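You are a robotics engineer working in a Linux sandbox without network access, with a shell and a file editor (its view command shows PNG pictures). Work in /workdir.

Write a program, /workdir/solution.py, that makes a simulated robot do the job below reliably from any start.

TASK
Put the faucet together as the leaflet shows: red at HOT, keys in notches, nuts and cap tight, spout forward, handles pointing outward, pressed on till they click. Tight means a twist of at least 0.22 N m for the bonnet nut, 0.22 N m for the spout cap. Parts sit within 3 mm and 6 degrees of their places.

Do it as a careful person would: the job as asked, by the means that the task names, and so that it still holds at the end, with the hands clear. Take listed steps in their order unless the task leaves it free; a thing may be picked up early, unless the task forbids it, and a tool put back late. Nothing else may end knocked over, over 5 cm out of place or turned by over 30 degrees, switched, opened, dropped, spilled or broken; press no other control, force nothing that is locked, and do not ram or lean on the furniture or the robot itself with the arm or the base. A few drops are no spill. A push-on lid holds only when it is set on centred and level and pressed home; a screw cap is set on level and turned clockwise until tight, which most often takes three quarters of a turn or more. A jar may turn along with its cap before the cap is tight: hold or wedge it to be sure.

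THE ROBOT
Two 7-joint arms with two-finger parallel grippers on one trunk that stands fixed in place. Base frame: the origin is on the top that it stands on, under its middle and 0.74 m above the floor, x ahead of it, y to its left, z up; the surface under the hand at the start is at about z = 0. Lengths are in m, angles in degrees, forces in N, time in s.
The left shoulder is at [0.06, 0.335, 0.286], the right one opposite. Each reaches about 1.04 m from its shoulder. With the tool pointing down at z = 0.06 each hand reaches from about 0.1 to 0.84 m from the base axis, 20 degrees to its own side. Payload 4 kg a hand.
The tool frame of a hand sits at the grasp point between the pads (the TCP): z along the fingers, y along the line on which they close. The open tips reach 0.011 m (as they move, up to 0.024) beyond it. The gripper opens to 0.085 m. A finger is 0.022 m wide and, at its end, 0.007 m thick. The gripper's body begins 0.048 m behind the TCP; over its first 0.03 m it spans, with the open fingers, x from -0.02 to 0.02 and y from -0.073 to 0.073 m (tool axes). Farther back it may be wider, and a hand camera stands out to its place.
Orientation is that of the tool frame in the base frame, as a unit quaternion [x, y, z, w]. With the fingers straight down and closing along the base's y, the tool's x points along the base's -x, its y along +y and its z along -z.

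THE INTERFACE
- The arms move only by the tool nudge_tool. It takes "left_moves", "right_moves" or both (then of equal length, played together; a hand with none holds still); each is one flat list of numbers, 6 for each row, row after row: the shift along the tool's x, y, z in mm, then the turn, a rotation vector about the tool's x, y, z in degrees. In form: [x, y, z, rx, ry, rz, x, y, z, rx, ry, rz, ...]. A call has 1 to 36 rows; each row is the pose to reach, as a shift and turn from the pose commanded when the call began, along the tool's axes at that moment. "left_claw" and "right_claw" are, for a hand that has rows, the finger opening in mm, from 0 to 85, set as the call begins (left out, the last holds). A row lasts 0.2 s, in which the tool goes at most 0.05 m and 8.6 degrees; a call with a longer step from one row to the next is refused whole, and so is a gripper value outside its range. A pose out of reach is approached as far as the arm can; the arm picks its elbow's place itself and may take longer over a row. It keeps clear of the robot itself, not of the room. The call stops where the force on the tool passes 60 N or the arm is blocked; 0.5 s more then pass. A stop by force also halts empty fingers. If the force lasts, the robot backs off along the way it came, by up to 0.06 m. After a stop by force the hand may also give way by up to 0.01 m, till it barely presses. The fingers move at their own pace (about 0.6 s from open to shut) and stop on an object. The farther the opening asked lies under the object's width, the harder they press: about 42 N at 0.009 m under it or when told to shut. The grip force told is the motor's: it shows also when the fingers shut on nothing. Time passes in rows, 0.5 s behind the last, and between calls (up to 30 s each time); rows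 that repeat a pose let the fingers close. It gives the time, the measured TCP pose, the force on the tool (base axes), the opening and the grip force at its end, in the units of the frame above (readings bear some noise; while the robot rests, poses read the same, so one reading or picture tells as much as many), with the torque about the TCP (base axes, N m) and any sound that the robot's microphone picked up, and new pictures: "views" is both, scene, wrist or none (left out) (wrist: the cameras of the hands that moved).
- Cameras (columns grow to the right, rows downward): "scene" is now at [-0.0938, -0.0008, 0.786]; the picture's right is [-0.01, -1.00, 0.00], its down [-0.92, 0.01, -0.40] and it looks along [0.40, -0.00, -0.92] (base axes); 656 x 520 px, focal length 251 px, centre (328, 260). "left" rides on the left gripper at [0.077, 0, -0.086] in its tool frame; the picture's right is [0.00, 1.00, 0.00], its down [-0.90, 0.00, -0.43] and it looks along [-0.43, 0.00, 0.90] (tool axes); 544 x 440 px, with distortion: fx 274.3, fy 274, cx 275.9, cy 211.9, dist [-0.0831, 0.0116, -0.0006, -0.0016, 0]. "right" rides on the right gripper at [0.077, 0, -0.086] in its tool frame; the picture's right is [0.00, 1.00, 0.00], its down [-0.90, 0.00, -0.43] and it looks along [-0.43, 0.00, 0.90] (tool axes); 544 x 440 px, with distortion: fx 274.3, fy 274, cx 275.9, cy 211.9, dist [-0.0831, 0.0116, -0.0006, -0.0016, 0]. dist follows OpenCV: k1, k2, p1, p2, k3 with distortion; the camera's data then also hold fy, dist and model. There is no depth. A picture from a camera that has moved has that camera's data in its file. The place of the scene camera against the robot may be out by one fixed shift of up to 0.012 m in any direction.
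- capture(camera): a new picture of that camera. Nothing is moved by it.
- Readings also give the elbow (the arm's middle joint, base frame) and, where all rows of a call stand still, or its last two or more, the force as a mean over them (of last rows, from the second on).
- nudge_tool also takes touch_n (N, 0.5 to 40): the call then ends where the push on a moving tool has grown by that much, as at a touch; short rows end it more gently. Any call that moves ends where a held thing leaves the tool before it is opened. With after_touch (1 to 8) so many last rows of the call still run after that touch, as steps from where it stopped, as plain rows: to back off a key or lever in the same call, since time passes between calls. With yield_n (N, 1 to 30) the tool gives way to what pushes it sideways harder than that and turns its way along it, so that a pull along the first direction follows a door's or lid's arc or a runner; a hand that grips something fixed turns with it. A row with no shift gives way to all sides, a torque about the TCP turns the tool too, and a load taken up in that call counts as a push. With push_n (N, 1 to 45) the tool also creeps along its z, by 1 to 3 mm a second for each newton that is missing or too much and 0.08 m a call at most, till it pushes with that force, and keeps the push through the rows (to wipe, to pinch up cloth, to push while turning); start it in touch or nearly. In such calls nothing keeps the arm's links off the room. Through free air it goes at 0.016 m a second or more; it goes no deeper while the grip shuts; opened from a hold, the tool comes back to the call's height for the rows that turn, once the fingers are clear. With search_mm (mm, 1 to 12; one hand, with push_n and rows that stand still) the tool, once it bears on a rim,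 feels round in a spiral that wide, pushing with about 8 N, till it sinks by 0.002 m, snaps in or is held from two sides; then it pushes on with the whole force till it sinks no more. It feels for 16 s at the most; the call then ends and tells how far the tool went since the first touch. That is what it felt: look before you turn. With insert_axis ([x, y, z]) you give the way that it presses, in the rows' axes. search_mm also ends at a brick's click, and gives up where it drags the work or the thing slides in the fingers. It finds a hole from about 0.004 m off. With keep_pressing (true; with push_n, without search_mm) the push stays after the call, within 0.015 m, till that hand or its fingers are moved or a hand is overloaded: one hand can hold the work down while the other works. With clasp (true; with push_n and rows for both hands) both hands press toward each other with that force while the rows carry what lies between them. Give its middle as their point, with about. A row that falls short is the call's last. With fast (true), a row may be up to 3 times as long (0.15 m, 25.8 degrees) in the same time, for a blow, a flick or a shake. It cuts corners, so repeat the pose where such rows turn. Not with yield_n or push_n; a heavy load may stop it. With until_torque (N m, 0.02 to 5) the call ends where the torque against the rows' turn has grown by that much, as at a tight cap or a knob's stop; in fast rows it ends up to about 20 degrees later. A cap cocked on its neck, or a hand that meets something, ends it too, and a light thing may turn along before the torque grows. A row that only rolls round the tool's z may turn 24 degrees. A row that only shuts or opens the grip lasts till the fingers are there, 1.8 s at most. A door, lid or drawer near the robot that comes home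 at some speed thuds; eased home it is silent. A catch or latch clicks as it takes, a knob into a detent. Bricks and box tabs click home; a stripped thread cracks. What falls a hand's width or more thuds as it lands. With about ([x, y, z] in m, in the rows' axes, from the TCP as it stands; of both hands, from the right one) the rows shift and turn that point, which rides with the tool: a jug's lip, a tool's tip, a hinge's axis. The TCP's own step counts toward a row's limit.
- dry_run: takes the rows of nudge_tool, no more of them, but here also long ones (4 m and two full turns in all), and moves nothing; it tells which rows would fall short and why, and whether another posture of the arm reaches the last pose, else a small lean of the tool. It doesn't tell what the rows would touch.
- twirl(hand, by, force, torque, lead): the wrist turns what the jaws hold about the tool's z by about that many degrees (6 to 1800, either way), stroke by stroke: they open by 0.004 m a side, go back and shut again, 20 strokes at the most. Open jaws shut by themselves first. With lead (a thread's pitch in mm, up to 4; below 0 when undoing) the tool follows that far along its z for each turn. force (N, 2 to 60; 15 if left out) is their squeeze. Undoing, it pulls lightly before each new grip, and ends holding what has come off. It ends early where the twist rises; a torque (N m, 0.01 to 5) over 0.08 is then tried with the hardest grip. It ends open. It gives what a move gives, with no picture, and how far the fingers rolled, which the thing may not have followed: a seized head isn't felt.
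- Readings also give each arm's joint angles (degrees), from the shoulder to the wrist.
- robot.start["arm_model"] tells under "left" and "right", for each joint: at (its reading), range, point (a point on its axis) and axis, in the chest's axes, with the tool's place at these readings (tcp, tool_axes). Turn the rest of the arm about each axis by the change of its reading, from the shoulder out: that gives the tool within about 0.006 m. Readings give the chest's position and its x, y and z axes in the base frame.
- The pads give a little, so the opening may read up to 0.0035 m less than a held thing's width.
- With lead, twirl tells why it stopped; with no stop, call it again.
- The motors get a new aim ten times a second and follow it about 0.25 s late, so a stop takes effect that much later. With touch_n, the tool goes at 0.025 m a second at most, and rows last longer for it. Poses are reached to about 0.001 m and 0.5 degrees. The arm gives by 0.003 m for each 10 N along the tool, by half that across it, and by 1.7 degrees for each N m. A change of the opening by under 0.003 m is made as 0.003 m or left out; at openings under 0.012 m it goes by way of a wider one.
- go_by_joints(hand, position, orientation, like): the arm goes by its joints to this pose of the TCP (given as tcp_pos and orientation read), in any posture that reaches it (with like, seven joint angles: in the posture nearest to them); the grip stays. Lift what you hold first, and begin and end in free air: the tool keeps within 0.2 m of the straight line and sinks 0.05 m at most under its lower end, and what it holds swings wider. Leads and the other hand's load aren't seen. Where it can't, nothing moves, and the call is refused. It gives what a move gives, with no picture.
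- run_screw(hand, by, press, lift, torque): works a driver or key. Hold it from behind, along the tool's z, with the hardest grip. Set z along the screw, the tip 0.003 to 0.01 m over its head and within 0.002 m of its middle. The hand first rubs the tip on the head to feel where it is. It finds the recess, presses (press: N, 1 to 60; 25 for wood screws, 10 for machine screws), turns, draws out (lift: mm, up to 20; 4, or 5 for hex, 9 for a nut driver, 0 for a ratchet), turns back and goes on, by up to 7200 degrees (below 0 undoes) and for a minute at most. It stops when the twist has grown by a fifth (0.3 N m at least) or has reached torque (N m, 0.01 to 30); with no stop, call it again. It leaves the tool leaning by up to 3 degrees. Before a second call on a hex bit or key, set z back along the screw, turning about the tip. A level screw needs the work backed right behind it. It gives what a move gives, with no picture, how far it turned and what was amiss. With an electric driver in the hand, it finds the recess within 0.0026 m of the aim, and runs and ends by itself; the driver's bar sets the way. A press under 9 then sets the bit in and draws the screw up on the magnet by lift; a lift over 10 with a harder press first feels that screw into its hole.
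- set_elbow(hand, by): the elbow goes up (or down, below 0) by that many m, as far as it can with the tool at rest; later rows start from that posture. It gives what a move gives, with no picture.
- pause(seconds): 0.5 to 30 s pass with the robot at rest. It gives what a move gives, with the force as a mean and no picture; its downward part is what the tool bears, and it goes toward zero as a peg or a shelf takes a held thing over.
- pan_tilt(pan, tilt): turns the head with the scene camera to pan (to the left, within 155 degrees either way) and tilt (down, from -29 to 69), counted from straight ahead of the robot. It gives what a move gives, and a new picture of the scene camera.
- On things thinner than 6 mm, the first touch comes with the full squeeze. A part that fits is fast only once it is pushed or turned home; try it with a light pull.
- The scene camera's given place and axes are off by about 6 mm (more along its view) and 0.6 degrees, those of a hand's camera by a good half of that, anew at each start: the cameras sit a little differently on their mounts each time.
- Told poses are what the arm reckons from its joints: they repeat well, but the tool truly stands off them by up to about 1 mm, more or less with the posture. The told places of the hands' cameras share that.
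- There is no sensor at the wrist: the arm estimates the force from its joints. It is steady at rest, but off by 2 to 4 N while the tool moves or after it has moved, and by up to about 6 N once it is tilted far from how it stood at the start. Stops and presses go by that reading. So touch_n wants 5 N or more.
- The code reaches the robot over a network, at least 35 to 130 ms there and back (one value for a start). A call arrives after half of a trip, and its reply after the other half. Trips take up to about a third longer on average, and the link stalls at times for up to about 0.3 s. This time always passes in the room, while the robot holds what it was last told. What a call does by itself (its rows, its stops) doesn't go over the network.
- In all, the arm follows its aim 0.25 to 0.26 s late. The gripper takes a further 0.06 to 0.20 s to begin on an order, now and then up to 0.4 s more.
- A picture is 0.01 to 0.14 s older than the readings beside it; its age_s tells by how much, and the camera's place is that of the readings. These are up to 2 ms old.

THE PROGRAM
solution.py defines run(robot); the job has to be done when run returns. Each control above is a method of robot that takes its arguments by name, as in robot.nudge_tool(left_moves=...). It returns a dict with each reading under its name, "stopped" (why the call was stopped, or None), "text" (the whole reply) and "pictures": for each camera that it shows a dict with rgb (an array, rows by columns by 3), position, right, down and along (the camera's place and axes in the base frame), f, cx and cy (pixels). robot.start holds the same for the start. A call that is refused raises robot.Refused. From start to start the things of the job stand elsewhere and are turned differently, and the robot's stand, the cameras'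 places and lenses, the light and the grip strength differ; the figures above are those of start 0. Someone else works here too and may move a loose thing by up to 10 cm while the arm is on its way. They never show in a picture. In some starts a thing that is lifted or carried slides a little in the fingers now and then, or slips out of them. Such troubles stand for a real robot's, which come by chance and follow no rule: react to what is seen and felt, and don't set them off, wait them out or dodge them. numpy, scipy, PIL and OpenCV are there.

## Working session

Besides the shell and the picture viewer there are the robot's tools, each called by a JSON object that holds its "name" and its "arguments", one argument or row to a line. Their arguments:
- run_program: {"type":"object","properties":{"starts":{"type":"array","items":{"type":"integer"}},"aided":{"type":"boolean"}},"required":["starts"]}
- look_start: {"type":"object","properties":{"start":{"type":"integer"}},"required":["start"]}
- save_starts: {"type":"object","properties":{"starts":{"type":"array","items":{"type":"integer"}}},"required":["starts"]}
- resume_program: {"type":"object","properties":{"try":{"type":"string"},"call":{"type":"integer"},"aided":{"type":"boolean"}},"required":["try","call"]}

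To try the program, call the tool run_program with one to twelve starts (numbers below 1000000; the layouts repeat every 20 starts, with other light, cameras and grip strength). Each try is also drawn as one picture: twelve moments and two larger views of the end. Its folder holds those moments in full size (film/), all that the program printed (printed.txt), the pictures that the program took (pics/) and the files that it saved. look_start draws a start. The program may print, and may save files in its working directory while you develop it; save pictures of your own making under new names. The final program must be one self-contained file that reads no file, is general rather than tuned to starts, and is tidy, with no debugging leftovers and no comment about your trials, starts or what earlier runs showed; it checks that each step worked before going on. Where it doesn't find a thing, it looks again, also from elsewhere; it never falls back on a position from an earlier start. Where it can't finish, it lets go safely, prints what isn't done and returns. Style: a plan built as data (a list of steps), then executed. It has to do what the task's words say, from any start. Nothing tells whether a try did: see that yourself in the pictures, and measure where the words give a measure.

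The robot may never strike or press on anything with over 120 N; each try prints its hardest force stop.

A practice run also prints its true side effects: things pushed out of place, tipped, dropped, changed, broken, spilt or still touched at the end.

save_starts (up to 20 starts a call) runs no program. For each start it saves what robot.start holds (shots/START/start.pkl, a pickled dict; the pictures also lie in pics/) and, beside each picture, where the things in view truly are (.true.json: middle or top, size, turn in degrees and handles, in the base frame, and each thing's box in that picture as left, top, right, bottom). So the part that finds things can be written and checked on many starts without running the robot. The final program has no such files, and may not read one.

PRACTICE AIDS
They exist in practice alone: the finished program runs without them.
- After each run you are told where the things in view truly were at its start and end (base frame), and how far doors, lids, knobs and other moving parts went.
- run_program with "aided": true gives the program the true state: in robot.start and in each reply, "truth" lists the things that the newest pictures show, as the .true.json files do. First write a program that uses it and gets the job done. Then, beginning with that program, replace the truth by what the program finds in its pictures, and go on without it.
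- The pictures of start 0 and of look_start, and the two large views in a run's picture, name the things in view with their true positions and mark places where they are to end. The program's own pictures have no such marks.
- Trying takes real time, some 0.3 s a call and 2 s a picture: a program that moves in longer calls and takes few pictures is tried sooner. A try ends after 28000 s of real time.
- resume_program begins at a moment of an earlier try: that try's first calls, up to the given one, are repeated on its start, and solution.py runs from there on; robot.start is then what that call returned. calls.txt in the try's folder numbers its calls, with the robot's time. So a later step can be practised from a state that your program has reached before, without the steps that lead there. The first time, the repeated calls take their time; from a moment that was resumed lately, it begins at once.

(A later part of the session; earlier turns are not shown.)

```bash
cd /workdir && wc -l src/*.py && cat dev/build.py && cat dev/ed.py && cat src/g_rig.py
```

```text
   108 src/a_head.py
   199 src/b_shapes.py
   135 src/c_models.py
   158 src/d_view.py
   263 src/e_match.py
   118 src/f_arm.py
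   213 src/g_rig.py
   444 src/h_bench.py
   185 src/i_plan.py
   158 src/j_hands.py
   168 src/k_job.py
  2149 total
import sys,glob
s=''.join(open(f).read() for f in sorted(glob.glob('/workdir/src/*.py')))
for f in sys.argv[1:]: s+='\n\n'+open(f).read()
open('/workdir/solution.py','w').write(s.rstrip()+'\n'); compile(s,'solution.py','exec'); print(len(s.split('\n')),'lines')
def sub(f,a,b):
    f='/workdir/src/'+[n for n in __import__('os').listdir('/workdir/src') if n.startswith(f)][0]
    s=open(f).read(); assert s.count(a)==1,(f,a,s.count(a)); open(f,'w').write(s.replace(a,b))
def between(f,a,b,new):
    """replace from a up to (not including) b; b None = end"""
    f='/workdir/src/'+[n for n in __import__('os').listdir('/workdir/src') if n.startswith(f)][0]
    s=open(f).read(); assert s.count(a)==1,(f,a,s.count(a)); i=s.index(a); j=len(s) if b is None else s.index(b,i+1); open(f,'w').write(s[:i]+new+s[j:])

# ---------------------------------------------------------------- moving and looking

TWISTS = (0, 25, -25, 50, -50)
TRAVEL_GAP = 0.018
PARKED = np.array([0, -12, 0, 45, 0, 110, 0])
TUCKED = np.array([0, -5, 0, 95, 0, 90, 0])


def effort(one, other):
    """Roughly the seconds that a move between two postures takes."""
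    return np.abs((one - other) * (1, 1, 1, 1, 1, 1, 0.6)).max() / 40


def roundabout(start, goal, free):
    """A route by way of random postures, grown from both ends until they meet; or None."""
    random, trees = np.random.default_rng(0), ([[start]], [[goal]])
    for _ in range(200):
        via = start + (goal - start) * random.uniform(-0.3, 1.3, 7) + random.normal(0, 12, 7)
        via, links = np.clip(via, JOINT_RANGES[:, 0] + 3, JOINT_RANGES[:, 1] - 3), []
        for tree in trees:
            way = min(tree, key=lambda way: effort(way[-1], via) + 0.3 * len(way))
            if free(way[-1], via):
                tree.append(way + [via])
                links.append(way)
        if len(links) == 2:
            return links[0] + [via] + links[1][::-1]
    return None


class Rig:
    """The robot in its room: moves the arms clear of obstacles and takes pictures."""

    def __init__(self, robot, room):
        self.robot, self.room = robot, room
        self.arms = [Arm('left', 1), Arm('right', -1)]
        self.head = Camera()
        self.parked, self.sounds = set(), ''
        self.note(robot.start)

    def note(self, reply):
        self.sounds += reply.get('heard') or ''
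        for arm in self.arms:
            arm.read(reply)
            if arm.aim is None or reply['stopped'] or np.any(np.greater(apart(arm.aim, arm.tool), (2.5 * MM, 1.5))):
                arm.aim = arm.tool
        return reply

    def other(self, arm):
        return self.arms[arm is self.arms[0]]

    def view(self, picture, arm=None):
        balls = np.vstack([each.balls(wrist=each is not arm) for each in self.arms])
        return View(picture, arm.camera if arm else self.head, balls)

    def snap(self, arm=None):
        name = arm.name if arm else 'scene'
        return self.view(self.robot.capture(camera=name)['pictures'][name], arm)

    def turn_head(self, pan):
        reply = self.note(self.robot.pan_tilt(pan=float(pan), tilt=62))
        return self.view(reply['pictures']['scene'])

    def clearance(self, arm, joints, opening=None, ignore=(), both=True, loaded=True, ground=True):
        """The least free space round the arm and its load, for each row of joint angles."""
        local = [hand_balls(arm.opening if opening is None else opening), WRIST_BALLS]
        if loaded and arm.load:
            local, ignore = local + [load_balls(arm.load, arm.grip)], (*ignore, arm.load)
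        balls = np.concatenate([placed(arm.skeleton(joints)[2], np.vstack(local)), arm.link_balls(joints)], 1)
        gaps = self.room.gaps(balls, ignore)
        if not ground:
            gaps[balls[..., 2] - balls[..., 3] < gaps + 10 * MM] = 0.05
        if both:
            others = self.other(arm).balls()
            for other in others[others[:, 3] > 0.009]:
                gaps = np.minimum(gaps, length(balls[..., :3] - other[:3]) - balls[..., 3] - min(other[3], 0.058))
        return gaps.min(1)

    def route(self, arm, goal):
        """Postures that lead from the present one to the goal with room to spare, or None."""
        def detours(joints):
            tool = arm.skeleton(joints[None])[2][0]
            raised = [arm.posture(shift(z=rise) @ tool, joints[2]) for rise in (0.06, 0.15)]
            heading = arm.side * max(arm.side * (joints[0] + joints[2]), -65)
            tucked = TUCKED + np.r_[heading, np.zeros(5), np.clip(joints[6], -165, 165)]
            return [[]] + [[via] for via in raised if via is not None] + [[tucked]]

        def free(one, other):
            key = (*one, *other)
            if key not in gaps:
                gaps[key] = self.clearance(arm, np.linspace(one, other, 3 + int(np.abs(other - one).max() / 2.5))).min()
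            return gaps[key] >= needed

        start = arm.posture(arm.tool, arm.joints[2], checked=False)
        start += np.round((arm.joints - start) / 360) * 360
        ends, gaps = self.clearance(arm, np.array([start, goal])), {}
        ways_out = detours(start) + [arm.trail[:-1 - back:-1] for back in range(1, len(arm.trail) + 1)]
        routes = [[start, *first, *second, goal] for first in ways_out for second in detours(goal)]
        routes.sort(key=lambda route: sum(effort(a, b) + 0.5 for a, b in zip(route, route[1:])))
        for wanted in (TRAVEL_GAP, TRAVEL_GAP / 2):
            needed = min(wanted, ends[0] - 2 * MM, max(ends[1] - 2 * MM, 3 * MM))
            route = next((route for route in routes if all(map(free, route, route[1:]))), None)
            if route or ends[1] > needed and (route := roundabout(start, goal, free)):
                return route
        return None

    def travel(self, arm, goal):
        """Takes the arm to a posture, after parking the other one."""
        self.park(self.other(arm))
        self.follow_route(arm, goal)

    def follow_route(self, arm, goal):
        route = self.route(arm, goal)
        if route is None:
            raise Setback(f'no free way for the {arm.name} arm')
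        self.parked.discard(arm)
        arm.trail = (arm.trail + route[:-1])[-6:]
        for one, other in zip(route, route[1:]):
            self.swing(arm, one, other)

    def swing(self, arm, one, other):
        """Takes the arm from one posture to the other, in halves where the way is long or is refused."""
        span, tool = np.abs(other - one)[:6].max(), arm.skeleton(other[None])[2][0]
        if span < 65:
            try:
                reply = self.robot.go_by_joints(
                    hand=arm.name, position=tool[:3, 3].tolist(), like=(other * arm.signs).tolist(),
                    orientation=Rotation.from_matrix(tool[:3, :3]).as_quat().tolist())
            except self.robot.Refused as refusal:
                if span < 10:
                    raise Setback(f'the {arm.name} arm cannot go there: {refusal}') from None
            else:
                arm.aim = tool
                if self.note(reply)['stopped']:
                    raise Setback(f'the {arm.name} arm was stopped: {reply["stopped"]}')
                return
        self.swing(arm, one, (one + other) / 2)
        self.swing(arm, (one + other) / 2, other)

    def park(self, arm):
        """Raises the arm out of the other's way and out of the head camera's view."""
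        if arm in self.parked:
            return
        goals = np.array([PARKED + (heading, 0, 0, 0, 0, 0, roll) for heading in (0, 20, -20, 40, -40, 60, -60)
                          for roll in (np.clip(arm.joints[6], -165, 165), 0)])
        gaps = np.minimum(self.clearance(arm, goals), TRAVEL_GAP)
        for index in np.argsort(-gaps, kind='stable'):
            if gaps[index] > 0 and self.route(arm, goals[index]):
                self.follow_route(arm, goals[index])
                self.parked.add(arm)
                return
        raise Setback(f'no place to park the {arm.name} arm')

    def nudge(self, arm, poses, opening=None, **options):
        """Takes the tool through the poses, one row each."""
        changes = invert(arm.aim) @ np.array(poses)
        rows = np.c_[changes[:, :3, 3] / MM, Rotation.from_matrix(changes[:, :3, :3]).as_rotvec(degrees=True)]
        options[f'{arm.name}_moves'] = rows.ravel().tolist()
        if opening is not None:
            options[f'{arm.name}_claw'] = float(opening / MM)
        reply = self.robot.nudge_tool(**options)
        arm.aim = poses[-1]
        return self.note(reply)

    def slide(self, arm, goal, stride=0.03, **options):
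        """Takes the tool straight to a pose."""
        distance, angle = apart(goal, arm.aim)
        rows, change = min(36, 1 + int(max(distance / stride, angle / 7))), difference(goal, arm.aim)
        return self.nudge(arm, [displaced(arm.aim, change * (k + 1) / rows) for k in range(rows)], **options)

    def set_fingers(self, arm, opening):
        self.nudge(arm, [arm.aim], opening)

    def viewpoints(self, arm, target, distance):
        """Postures with free space round them in which the hand's camera sees the target, and their sight lines."""
        found = []
        for yaw, pitch in itertools.product(range(0, 360, 20), (0, 20, -15)):
            tool = turn(Z, yaw) @ DOWN @ turn(Y, pitch)
            sight = (tool @ CAMERA_MOUNT)[:3, :3] @ unit(np.array([0, -0.15, 1]))
            tool[:3, 3] = target - distance * sight - (tool @ CAMERA_MOUNT)[:3, 3]
            joints = arm.posture(tool)
            if joints is not None:
                found.append((joints, sight))
        if not found:
            return []
        gaps = self.clearance(arm, np.array([joints for joints, _ in found]), WIDE_OPEN, both=False)
        lines = np.array([target - np.linspace(0.4, 0.7, 8)[:, None] * distance * sight for _, sight in found])
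        in_sight = self.room.gaps(np.concatenate([lines, np.zeros((len(found), 8, 1))], -1)).min(1) > 0.005
        return [each for each, free in zip(found, (gaps > TRAVEL_GAP) & in_sight) if free]

    def look_round(self, arm, target, distances, variety=35, facing=Z):
        """Views of the target, one from each distance, the first against facing, all about variety degrees apart."""
        def worth(option):
            if not views:
                return np.degrees(np.arccos(np.clip(option[1] @ facing, -1, 1))) / 6 - effort(arm.joints, option[0])
            angles = [np.degrees(np.arccos(np.clip(option[1] @ unit(target - view.eye), -1, 1))) for view in views]
            return min(angles + [variety]) / 6 - effort(arm.joints, option[0])

        views = []
        self.park(self.other(arm))
        for distance in distances:
            options = self.viewpoints(arm, target, distance) or self.viewpoints(arm, target, distance + 0.06)
            for joints, _ in sorted(options, key=worth, reverse=True)[:4]:
                try:
                    self.travel(arm, joints)
                except Setback:
                    continue
                if arm.opening < WIDE_OPEN - 5 * MM:
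                    self.set_fingers(arm, WIDE_OPEN)
                views.append(self.snap(arm))
                break
        return views
```

```bash
cd /workdir && cat src/h_bench.py
```

```text
# ---------------------------------------------------------------- finding things

WORK_AREA = ((-0.1, -0.6), (0.8, 0.75))
SURE = 0.48  # the confidence that counts as found; a little less after each search in vain
SEEN = 0.35  # the confidence that confirms a thing where it is expected
CLOSE_ENOUGH = 1.7 * MM  # the pixel size at which a part can be told from the others


class Bench:
    """The things on the table, and the looking that keeps their poses up to date."""

    def __init__(self, robot, parts):
        self.parts, self.body, self.board, self.leaflet, self.easel = parts, body(), board(), leaflet(), easel()
        self.room = Room([robot_stand(), self.body, self.board, self.leaflet, *parts, self.easel])
        self.room.things[0].pose = np.eye(4)
        self.rig = Rig(robot, self.room)
        self.views = [self.rig.view(robot.start['pictures']['scene'])]
        self.table, self.pan, self.body_poses = None, None, {}
        self.mistakes, self.dismissed, self.rummaged, self.overviews = [], [], [], []
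        self.changes = self.find_changes()
        self.sure = dict.fromkeys(parts, SURE)

    def placed(self, *but):
        return [thing for thing in self.room.things if thing.pose is not None and thing not in but]

    def screens(self, thing):
        """The things that may hide it."""
        return self.placed(thing, self.board)

    def missing(self):
        return [part for part in self.parts if part.pose is None and all(arm.load is not part for arm in self.rig.arms)]

    def ground(self, points):
        """The height of what a loose part would lie on at each of the points."""
        heights = np.zeros(len(points))
        for thing, index in ((self.board, 0), (self.body, 0), (self.body, 1)):
            if thing.pose is not None:
                block = thing.shapes[index]
                heights[block.covers(carry_back(thing.pose, points))] = (block.centre + block.half)[2]
        return heights

    def on_table(self, points, margin=0.0):
        return self.table.shapes[0].covers(carry_back(self.table.pose, points), margin)

    def survey(self):
        """Finds the faucet, the room round it and the parts."""
        for pan in (0, 35, -35, 70, -70):
            if self.find_large(self.body, 0.5):
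                break
            self.views = [self.rig.turn_head(pan)]
        else:
            raise Setback('the faucet body is nowhere in sight')
        self.find_furniture(self.views[0])
        for arm in sorted(self.rig.arms, key=lambda arm: -arm.tool[2, 3]):
            self.rig.park(arm)
        self.look_from_head()
        for arm in self.rig.arms[::-1]:
            self.find_furniture(self.views[0])
            self.measure_body(arm)
        self.find_furniture(self.views[0])
        centre = (self.body if self.board.pose is None else self.board).centre
        self.views += self.look(centre, (0.36, 0.36), 40)
        self.measure_furniture()
        self.find_parts(centre)

    def measure_furniture(self):
        for thing in (self.board, self.leaflet):
            if thing.pose is not None:
                pose = polish(thing, thing.pose, self.views, slack((8, 8, 0), (0, 0, 1)), [self.body])
                thing.pose = fit(thing, pose, self.views, slack((6, 6, 0), (0, 0, 2)), [self.body], (6, 4, 2))
        if self.leaflet.pose is not None:
            self.easel.pose = self.leaflet.pose @ invert(self.leaflet.rests[0])

    def measure_body(self, arm):
        """Finds the body's exact pose as one arm reckons it; calibrates that arm's camera and the head's on it."""
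        views = self.rig.look_round(arm, carry(self.body.pose, 0.07 * Z), (0.28, 0.24, 0.28, 0.24), 60)
        if len(views) < 3:
            raise Setback(f'the {arm.name} hand cannot look at the faucet body')
        former, fingers = self.body.pose, open_fingers()
        aim_by_fingers(fingers, views)
        self.body.pose = polish(self.body, former, views, slack((10, 10, 0), (0, 0, 1)), blurs=(2, 2, 1))
        calibrate(self.body, views, slack((12, 12, 1), (0.1, 0.1, 1.5)), fingers)
        self.carry_fitted(former)
        if confidence(self.body, self.body.pose, views, [part for part in self.parts if part.fitted]) < 0.45:
            raise Setback('the faucet body is not where it seemed to be')
        self.body_poses[arm] = self.body.pose
        self.views += views
        calibrate(self.body, self.views[:1], slack((0.5, 0.5, 0.5)))

    def carry_fitted(self, former):
        """Lets the fitted parts follow the body from its former pose."""
        for part in self.parts:
            if part.fitted:
                part.pose = self.body.pose @ invert(former) @ part.pose

    def has_moved(self, thing):
        """Whether the body or the board shows clearly better at another pose, which it then takes."""
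        former = thing.pose
        if former is not None:
            least = max(SEEN, agreement(thing, former, self.views)[0][0] + 0.2)
            self.find_large(thing, least, yaws=yaw_of(former) + np.array([-45, 45]))
        return thing.pose is not former

    def look_from_head(self):
        """Starts the views anew with one of the whole work, always from the same side."""
        if self.pan is None:
            middle = carry(self.body.pose, np.array([-0.1, 0.22, 0]))
            self.pan = np.degrees(np.arctan2(middle[1], middle[0] + 0.09))
        self.views = [self.rig.turn_head(self.pan)]

    def find_large(self, thing, least, views=None, yaws=(0, 360)):
        """Looks for the body, the board or the leaflet; it keeps its pose if there is no better one."""
        views = views or self.views
        masks = [view.beside(self.placed(thing, *self.parts)) for view in views]
        chart = Map([thing], views, masks, ((-0.2, -0.9), (1, 0.9)), 10 * MM, lambda points: 0)
        poses = [] if thing.pose is None else [thing.pose]
        for pose in itertools.islice(chart.likely_poses(thing, thing.rests[0], yaws), 5):
            for spread in (slack((15, 15, 0), (0, 0, 4)), slack((25, 25, 0))):
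                pose = fit(thing, polish(thing, pose, views, spread), views, slack((10, 10, 0), (0, 0, 3)))
                poses.append(pose)
        scores = [agreement(thing, pose, views)[0][0] for pose in poses]
        if max(scores, default=0) > least:
            thing.pose = poses[np.argmax(scores)]
        return thing.pose is not None

    def find_furniture(self, view):
        """The leaflet and the board, which face the user as the faucet does, and the table with its walls."""
        for thing in (self.leaflet, self.board):
            self.find_large(thing, 0.3, [view], yaw_of(self.body.pose) + np.array([-35, 35]))
        cells = grid(*[np.arange(-200, 200) * 6 * MM] * 2, [0])
        points = carry(self.body.pose, cells)
        shown = view.shows(points)
        likeness = view.likeness('table', view.project(points).reshape(400, 400, 2)) * shown.reshape(400, 400)
        table = cv2.erode(likeness, np.ones((7, 7))).ravel() > 0.6
        if not table.any():
            raise Setback('the table is not in sight')
        low, high = np.percentile(cells[table], (0.1, 99.9), axis=0) + [[-0.025], [0.025]]
        self.table = Thing('table', [Block('table', *np.c_[low, high][:2] / MM, (-1, 0))])
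        self.table.pose = self.body.pose
        walls = [(self.body.pose[:3, :3] @ normal, edge) for normal, edge in ((X, high[0]), (Y, high[1]), (-Y, -low[1]))
                 if np.sum(shown & (cells @ normal > edge + 0.03)) > 1500]
        self.room.walls = [np.r_[normal, edge + normal @ self.body.pose[:3, 3]] for normal, edge in walls]

    def look(self, target, distances, variety=35, facing=Z):
        """Views of the target, by the hand that is best placed for it."""
        def awkwardness(arm):
            return abs(length((target - arm.shoulder)[:2]) - 0.45) + 0.12 * (arm in self.rig.parked)

        for arm in sorted(self.rig.arms, key=awkwardness):
            views = self.rig.look_round(arm, target, distances, variety, facing)
            if views:
                return views
        return []

    def find_parts(self, centre):
        """Looks until all parts are found: at doubtful spots, then wherever no close view has been, from a centre out."""
        cells = grid(*[np.arange(low, high, 0.04) for low, high in zip(*WORK_AREA)], [0.02])
        cells = cells[self.on_table(cells, 0.01) & (self.room.gaps(np.c_[cells + 0.03 * Z, np.zeros(len(cells))]) > 0)]
        cells, visited = cells[np.argsort(length(cells - centre))], []
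        for _ in range(14):
            doubtful, odd = self.identify(), []
            if self.missing():
                odd = self.odd_spots(centre)
                self.search_spots(odd)
            if not self.missing():
                break
            targets = [*doubtful[:1], *odd[:2], *doubtful[1:3], *cells[~self.seen_closely(cells)], *odd]
            targets = [spot for spot in targets if all(length(spot - other) > 0.05 for other in visited)]
            for target in targets[:8]:
                visited.append(target)
                views = self.look(target, (0.27,))
                self.views += views
                if views:
                    break
        for part in self.missing():
            self.sure[part] = max(SEEN, self.sure[part] - 0.04)
        self.overviews[1:] = self.overviews[1:][-2:]
        self.overviews.append((self.views[0], {thing: thing.pose for thing in self.room.things}))
        del self.views[1:], self.dismissed[:], self.rummaged[:]

    def charts(self, *pitches):
        """Maps of what the views show on the table, apart from the known things."""
        masks = [view.beside(self.placed(self.board)) * (1 - view.beside([self.table])) for view in self.views]
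        return [Map(self.missing(), self.views, masks, WORK_AREA, pitch * MM, self.ground) for pitch in pitches]

    def odd_spots(self, centre):
        """Where a missing part may lie in some odd way, the likeliest first: where something unknown shows,
        and at the sockets."""
        spots, shares = self.charts(3.5)[0].blobs()
        sockets = carry(self.body.pose, grid([0], [-SEAT_Y * MM, 0, SEAT_Y * MM], [0.11]))
        spots, shares = np.vstack([spots, sockets]), np.r_[shares, np.full(len(sockets), 0.2)]
        spots = spots[np.argsort(0.5 * length((spots - centre)[:, :2]) - shares)]
        return spots[self.on_table(spots, 0.035)]

    def search_spots(self, spots):
        """Searches the first few spots of which there are new close views for the missing parts."""
        before = len(self.rummaged)
        for spot in spots:
            parts = list({part.name: part for part in self.missing()}.values())
            views = [view for view in best_views(spot, self.views) if view.pixel_size(spot) < CLOSE_ENOUGH]
            earlier = [used for other, used in self.rummaged if length(spot - other) < 0.02]
            if not parts or (len(self.rummaged) - before) * len(parts) >= 3:
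                return
            if len(views) > 1 and len(earlier) < 2 and not any(views[0] in used for used in earlier):
                self.rummaged.append((spot, views))
                score, pose, part = max(((*self.rummage(part, spot, views), part) for part in parts),
                                        key=lambda result: result[0])
                if score * self.credence(part, pose) > self.sure[part] and self.is_vacant(part, pose):
                    part.pose = pose

    def seen_closely(self, points):
        seen = np.zeros(len(points), bool)
        for view in self.views:
            shows = view.shows(points) & (view.pixel_size(points) < CLOSE_ENOUGH)
            for thing in self.placed(self.board):
                shows[shows] = ~thing.hides(carry_back(thing.pose, points[shows] + 0.02 * Z),
                                            carry_back(thing.pose, view.eye))
            seen |= shows
        return seen

    def is_vacant(self, thing, pose):
        """Whether the thing could be at the pose, on the table and not in another thing."""
        points = carry(pose, np.vstack([thinned(thing.skin[:, :3], 60), thing.middle]))
        gaps = [other.distance(carry_back(other.pose, points)) - other.berth + 2.5 * MM * (other is self.body)
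                for other in self.placed(thing, self.board)]
        return np.mean(np.min(gaps, 0) < MM) < 0.12 and self.on_table(points).all()

    def identify(self, any_rest=False):
        """Places the missing parts that the views show clearly, the clearest first; returns the doubtful spots."""
        missing, guesses, doubtful, found = self.missing(), {}, [], []
        if not missing:
            return []
        fine, coarse = self.charts(3.5, 6)
        for part in missing:
            if part.name not in guesses:
                guesses[part.name] = self.guess(part, fine if part.reach < 0.08 else coarse, any_rest)
        ranked = sorted(((*guess, part) for part in missing for guess in guesses[part.name]), key=lambda g: -g[0])
        for score, pose, part in ranked:
            if part.pose is None and score > 0.22 and self.is_vacant(part, pose):
                centre, least = carry(pose, part.middle), found[0] - 0.2 if found else 0 if any_rest else 0.6
                if score > max(least, self.sure[part]) and self.seen_closely(centre[None])[0]:
                    part.pose, found = pose, found + [score]
                else:
                    doubtful.append(centre)
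        return self.identify(True) if found or not any_rest else doubtful

    def guess(self, part, chart, any_rest):
        """Poses that the part may have, each with the confidence in it."""
        def is_open(pose):
            tried = [apart(pose, other) for name, other in self.dismissed if name == part.name]
            return all(distance > 0.01 or angle > 20 for distance, angle in tried) and self.is_vacant(part, pose)

        guesses, screens = [], self.screens(part)
        for rest in part.rests if any_rest else part.rests[:1]:
            for rough in itertools.islice(filter(is_open, chart.likely_poses(part, rest)), 3 if any_rest else 5):
                centre = carry(rough, part.middle)
                views = best_views(centre, self.views)
                spin = 0 if part.round and abs(rough[2, 2]) > 0.99 else 10
                pose = polish(part, rough, views, slack((6, 6, 0), (0, 0, spin)), screens)
                guesses.append((confidence(part, pose, views, screens), pose))
                if guesses[-1][0] < 0.25 and self.seen_closely(centre[None])[0]:
                    self.dismissed.append((part.name, rough))
        for score, pose in sorted(guesses, key=lambda guess: -guess[0])[:2 * any_rest]:
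            if 0.25 < score < 0.6:
                guesses.append(self.measure(part, pose, best_views(carry(pose, part.middle), self.views)))
        return [(score * self.credence(part, pose), pose) for score, pose in guesses]

    def credence(self, part, pose):
        """A factor for the confidence in a new find. It is less for an unusual pose, for one at which a close look has
        not shown the part, and where the head sees no change; it is more where the head sees one."""
        centre, view = carry(pose, part.middle), self.views[0]
        doubts = sum(name == part.name and length(centre - spot) < 0.01 for name, spot in self.mistakes)
        edges, spots, _ = showing(part, pose, view, self.screens(part))
        points = np.vstack([centre, spots, edges[:, :3]])
        changes = sample(self.changes, view.project(points)[None], cv2.INTER_NEAREST)
        news = np.interp(np.mean(changes[changes >= 0] > 1), (0.1, 0.5), (0.6, 1.3)) if np.sum(changes >= 0) > 40 else 1
        return news * (1 if pose[2, 2] > 0.99 else 0.92) * 0.88 ** doubts

    def at_rest(self, part, pose):
        """The nearest pose in which the part lies on the ground in one of its usual ways."""
        spins = [turn(Z, spin) for spin in (range(0, 360, 5) if part.round else [0])]
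        rest = max((rest @ spin for rest in part.rests for spin in spins), key=lambda rest: rest[2, :3] @ pose[2, :3])
        level = turn(Z, yaw_of(pose @ invert(rest))) @ rest
        level[:2, 3] += carry(pose - level, part.middle)[:2]
        lowest = carry(level, part.skin[:, :3])
        return shift(z=np.median(self.ground(lowest[lowest[:, 2] < MM]))) @ level

    def measure(self, part, pose, views):
        """The part's exact pose near a rough one, at rest unless it clearly leans, and the confidence in it."""
        screens, lean = self.screens(part), 0.3 / part.reach
        level = pose if part.fitted else self.at_rest(part, pose)
        level = polish(part, level, views, slack((4, 4, 0), (0, 0, 5)), screens, (1, 1, 0))
        level = fit(part, level, views, slack((3, 3, 0.7), (0, 0, 4)), screens, (3, 2, 1.5),
                    level if part.fitted else self.at_rest(part, level))
        results = [(merit(part, level, views, screens), level)]
        for free in (level, pose):
            for scale in (1, 0.5):
                free = polish(part, free, views, scale * slack((3, 3, 3), (lean, lean, 4)), screens, (1, 1, 0))
            free = fit(part, free, views, slack((3, 3, 3), (8, 8, 4)), screens, (3, 2, 1.5, 1.5))
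            askew = length(free[2, :3] - level[2, :3] if not part.round else free[:3, 2] - level[:3, 2]) * part.reach
            if max(askew, abs(carry(free - level, part.middle)[2])) > 2 * MM:
                results.append((merit(part, free, views, screens) - 0.03, free))
        return max(results, key=lambda result: result[0])

    def rummage(self, part, spot, views):
        """The confidence in the part's best pose near a spot, in any attitude and on top of whatever is there."""
        screens, lean, rough = self.screens(part), min(0.5 / part.reach, 10), []
        places, tops = spot * (1, 1, 0) + grid(*[np.arange(-30, 31, 6) * MM] * 2, [0]), Relief(screens, spot)
        for attitude in part.attitudes():
            points = places[:, None] + carry(attitude, thinned(part.skin[:, :3], 80))
            ground = self.ground(points.reshape(-1, 3)).reshape(len(places), -1)
            low, high = ((floor - points[..., 2]).max(1)[:, None] * Z for floor in (ground, tops.at(points)))
            shifts = np.vstack([places + low, (places + high)[high[:, 2] > low[:, 2] + 5 * MM]])
            scores = agreement(part, frame(shifts.mean(0)) @ attitude, views[:2], (),
                               np.c_[shifts - shifts.mean(0), 0 * shifts], 2)[0]
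            pose = frame(shifts[np.argmax(scores)]) @ attitude
            rough.append((scores.max() - overspill(part, pose, views[:2], screens), pose))
        poses = [pose for _, pose in sorted(rough, key=lambda each: -each[0])]
        for count, scale, blurs in ((len(poses) // 20 + 10, 1, (2, 1)), (8, 0.6, (1, 1, 0))):
            spread = scale * slack((4, 4, 4), (lean, lean, lean))
            poses = [polish(part, pose, views, spread, screens, blurs) for pose in poses[:count]]
            poses.sort(key=lambda pose: 0.2 * self.is_vacant(part, pose) + merit(part, pose, views, screens, blurs[-1]),
                       reverse=True)
        return max((self.measure(part, pose, views) for pose in poses[:3]),
                   key=lambda result: 0.2 * self.is_vacant(part, result[1]) + result[0])

    def find_changes(self):
        """Per pixel of the head's view: how much it differs from the earlier ones; -1 where that says nothing,
        as the robot is there or a thing is known to have come or gone."""
        view = self.views[0]
        changes = np.full(view.rgb.shape[:2], -1, np.float32)
        for earlier, poses in self.overviews:
            if apart(earlier.told, view.told)[1] < 0.05:
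                moved = [thing.at(pose) for thing, former in poses.items() if not is_near(thing.pose, former)
                         for pose in (thing.pose, former) if pose is not None]
                bare = cv2.erode(np.uint8(np.minimum(view.robot_depth, earlier.robot_depth) > 2), np.ones((9, 9)))
                told = (bare & view.beside(moved) & (1 - view.beside([self.table]))) > 0
                changes[told] = np.maximum(changes, view.differs_from(earlier))[told]
        return changes

    def changed_spots(self):
        """Where the largest of the changes lie, on the table or on top of something."""
        view, spots = self.views[0], []
        _, labels, _, middles = cv2.connectedComponentsWithStats(cv2.dilate(np.uint8(self.changes > 1), np.ones((3, 3))))
        strengths = np.bincount(labels.ravel(), np.clip(self.changes - 0.5, 0, 3).ravel()) * (np.arange(len(middles)) > 0)
        for index in np.argsort(-strengths)[:min(4, np.sum(strengths > 12))]:
            ray = view.pose[:3, :3] @ np.r_[(middles[index] - view.middle) / view.focal, 1]
            points = view.eye + ray * (np.arange(0.015, 0.18, 0.005)[:, None] - view.eye[2]) / ray[2]
            gaps = self.room.gaps(np.c_[points, np.zeros(len(points))])
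            under = np.flatnonzero(gaps < 0)
            points, gaps = (rows[under.max(initial=-1) + 1:] for rows in (points, gaps))
            spots += [*points[:1], *points[gaps < 0.015][-1:]]
        return [spot for i, spot in enumerate(spots) if all(length(spot - other) > 0.03 for other in spots[:i])]

    def search_again(self, near):
        """Takes a new look round, beginning near a point, and finds the loose parts that are not where they were."""
        self.look_from_head()
        near, former = near * (1, 1, 0) + 0.02 * Z, self.body.pose
        self.has_moved(self.board)
        if self.has_moved(self.body):
            self.carry_fitted(former)
            self.body_poses.clear()
        for arm in self.rig.arms:
            if arm not in self.body_poses:
                self.measure_body(arm)
        self.views += self.look(near, (0.33, 0.33), 40)
        self.measure_furniture()
        for part in self.parts:
            if part.pose is not None and (not part.fitted or part.lost_at is not None):
                views, screens = best_views(part.centre, self.views, 2), self.screens(part)
                pose = polish(part, part.pose, views, slack((2, 2, 0)), screens)
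                score, amount = agreement(part, pose, views, screens)
                if score[0] < SURE if part.fitted else amount > 25 and score[0] < 0.25:
                    part.pose, part.fitted = None, False
            part.lost_at = None
        self.changes = self.find_changes()
        for spot in self.changed_spots():
            if self.missing():
                self.views += self.look(spot, (0.22, 0.22), 50)
                self.identify()
                self.search_spots([spot])
        self.find_parts(near)

    def inspect(self, part):
        """Measures the part's pose from close by; tells whether its key, if it has one, was seen."""
        distance, views = max(0.19, 0.13 + 1.4 * part.reach), []
        for variety in (35, 70):
            views += self.look(part.centre, (distance, distance), variety, part.pose[:3, 2])
            score, pose = self.measure(part, part.pose, views)
            if not part.fitted and score < (0.65 if part.round else SURE):
                other_score, other_pose = self.rummage(part, part.centre, views[::-1])
                if other_score > score + 0.04 and self.is_vacant(part, other_pose):
                    score, pose = other_score, other_pose
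            keyed = pose if part.key is None else None if part.fitted else find_key(part, pose, views)
            if score > SURE and (keyed is not None or part.fitted):
                break
        others = [other for other in self.parts if other.name != part.name and not other.fitted]
        rival = max((confidence(other, pose, views, self.screens(part)) for other in others), default=0)
        if score < (SEEN if part.fitted else max(self.sure[part] / max(self.credence(part, pose), 1.1), rival)):
            self.mistakes.append((part.name, part.centre))
            part.pose, part.fitted = None, False
            raise Setback(f'the {part.name} is not where it was')
        part.pose = pose if keyed is None else keyed
        return keyed is not None

    def confirm(self, part, view):
        """Checks that the part is still there, and corrects its pose for the hand that took the view."""
        screens = self.screens(part)
        pose = fit(part, part.pose, [view], slack((1.5, 1.5, 0.3), (0, 0, 1)), screens, (3, 2, 1.5))
        score, amount = agreement(part, pose, [view], screens)
        if amount > 25 and score[0] < SEEN * (1 if tilt_of(pose) < 30 else 0.6):
            raise Setback(f'the {part.name} has moved')
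        part.pose = pose

    def locate_socket(self, socket, arm, view):
        """The body's pose as one arm finds it round a socket, in a view of its load over that socket."""
        screens = [arm.load.at(arm.tool @ arm.grip)] + [part for part in self.parts if part.pose is not None]
        expected = self.body_poses[arm]
        pose = polish(self.body, expected, [view], slack((2, 2, 0)), screens, (1, 1, 0))
        pose = fit(self.body, pose, [view], slack((0.7, 0.7, 0.3), (0, 0, 0.2)), screens, (3, 2, 1.5), expected,
                   socket.middle)
        score, amount = agreement(self.body, pose, [view], screens)
        if amount > 100 and score[0] < SEEN:
            raise Setback('the faucet body has moved')
        return pose

    def check_grip(self, arm, view):
        """Measures how the load sits between the fingers, where it may have sagged or slid, most likely downward.
        The hand's shadow dulls colours."""
        part, axes, screens, views = arm.load, arm.tool[:3, :3], self.screens(arm.load), [view]
        view.colour_weight, reaches = 0.1, (3, 2, 1.5)
        taken, pads = arm.tool @ arm.first_grip, carry_back(arm.first_grip, 0.015 * Z)
        poses = [fit(part, taken, views, slack((1, 0.5, 0.4), (0.3, 0.7, 0.3), axes), screens, reaches, pivot=pads)]
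        for pose in (taken, arm.tool @ arm.grip, shift(z=-7 * MM) @ taken):
            for scale in (1, 0.5):
                pose = polish(part, pose, views, scale * slack((1.5, 0, 3), (0, 6, 0), axes), screens, pivot=pads)
            poses.append(fit(part, pose, views, slack((1, 0.5, 2), (0.3, 4, 0.3), axes), screens, reaches, pivot=pads))
        slides = np.array([carry(pose - poses[0], pads) for pose in poses])
        scores = [confidence(part, pose, views, screens) for pose in poses] - length(slides * (20, 20, 5))
        pose = poses[np.argmax(scores + 0.04 * (np.arange(len(poses)) == 0))]
        keyed = part.key and find_key(part, pose, views)
        arm.grip = invert(arm.tool) @ (pose if keyed is None or apart(keyed, pose)[1] > 10 else keyed)
```

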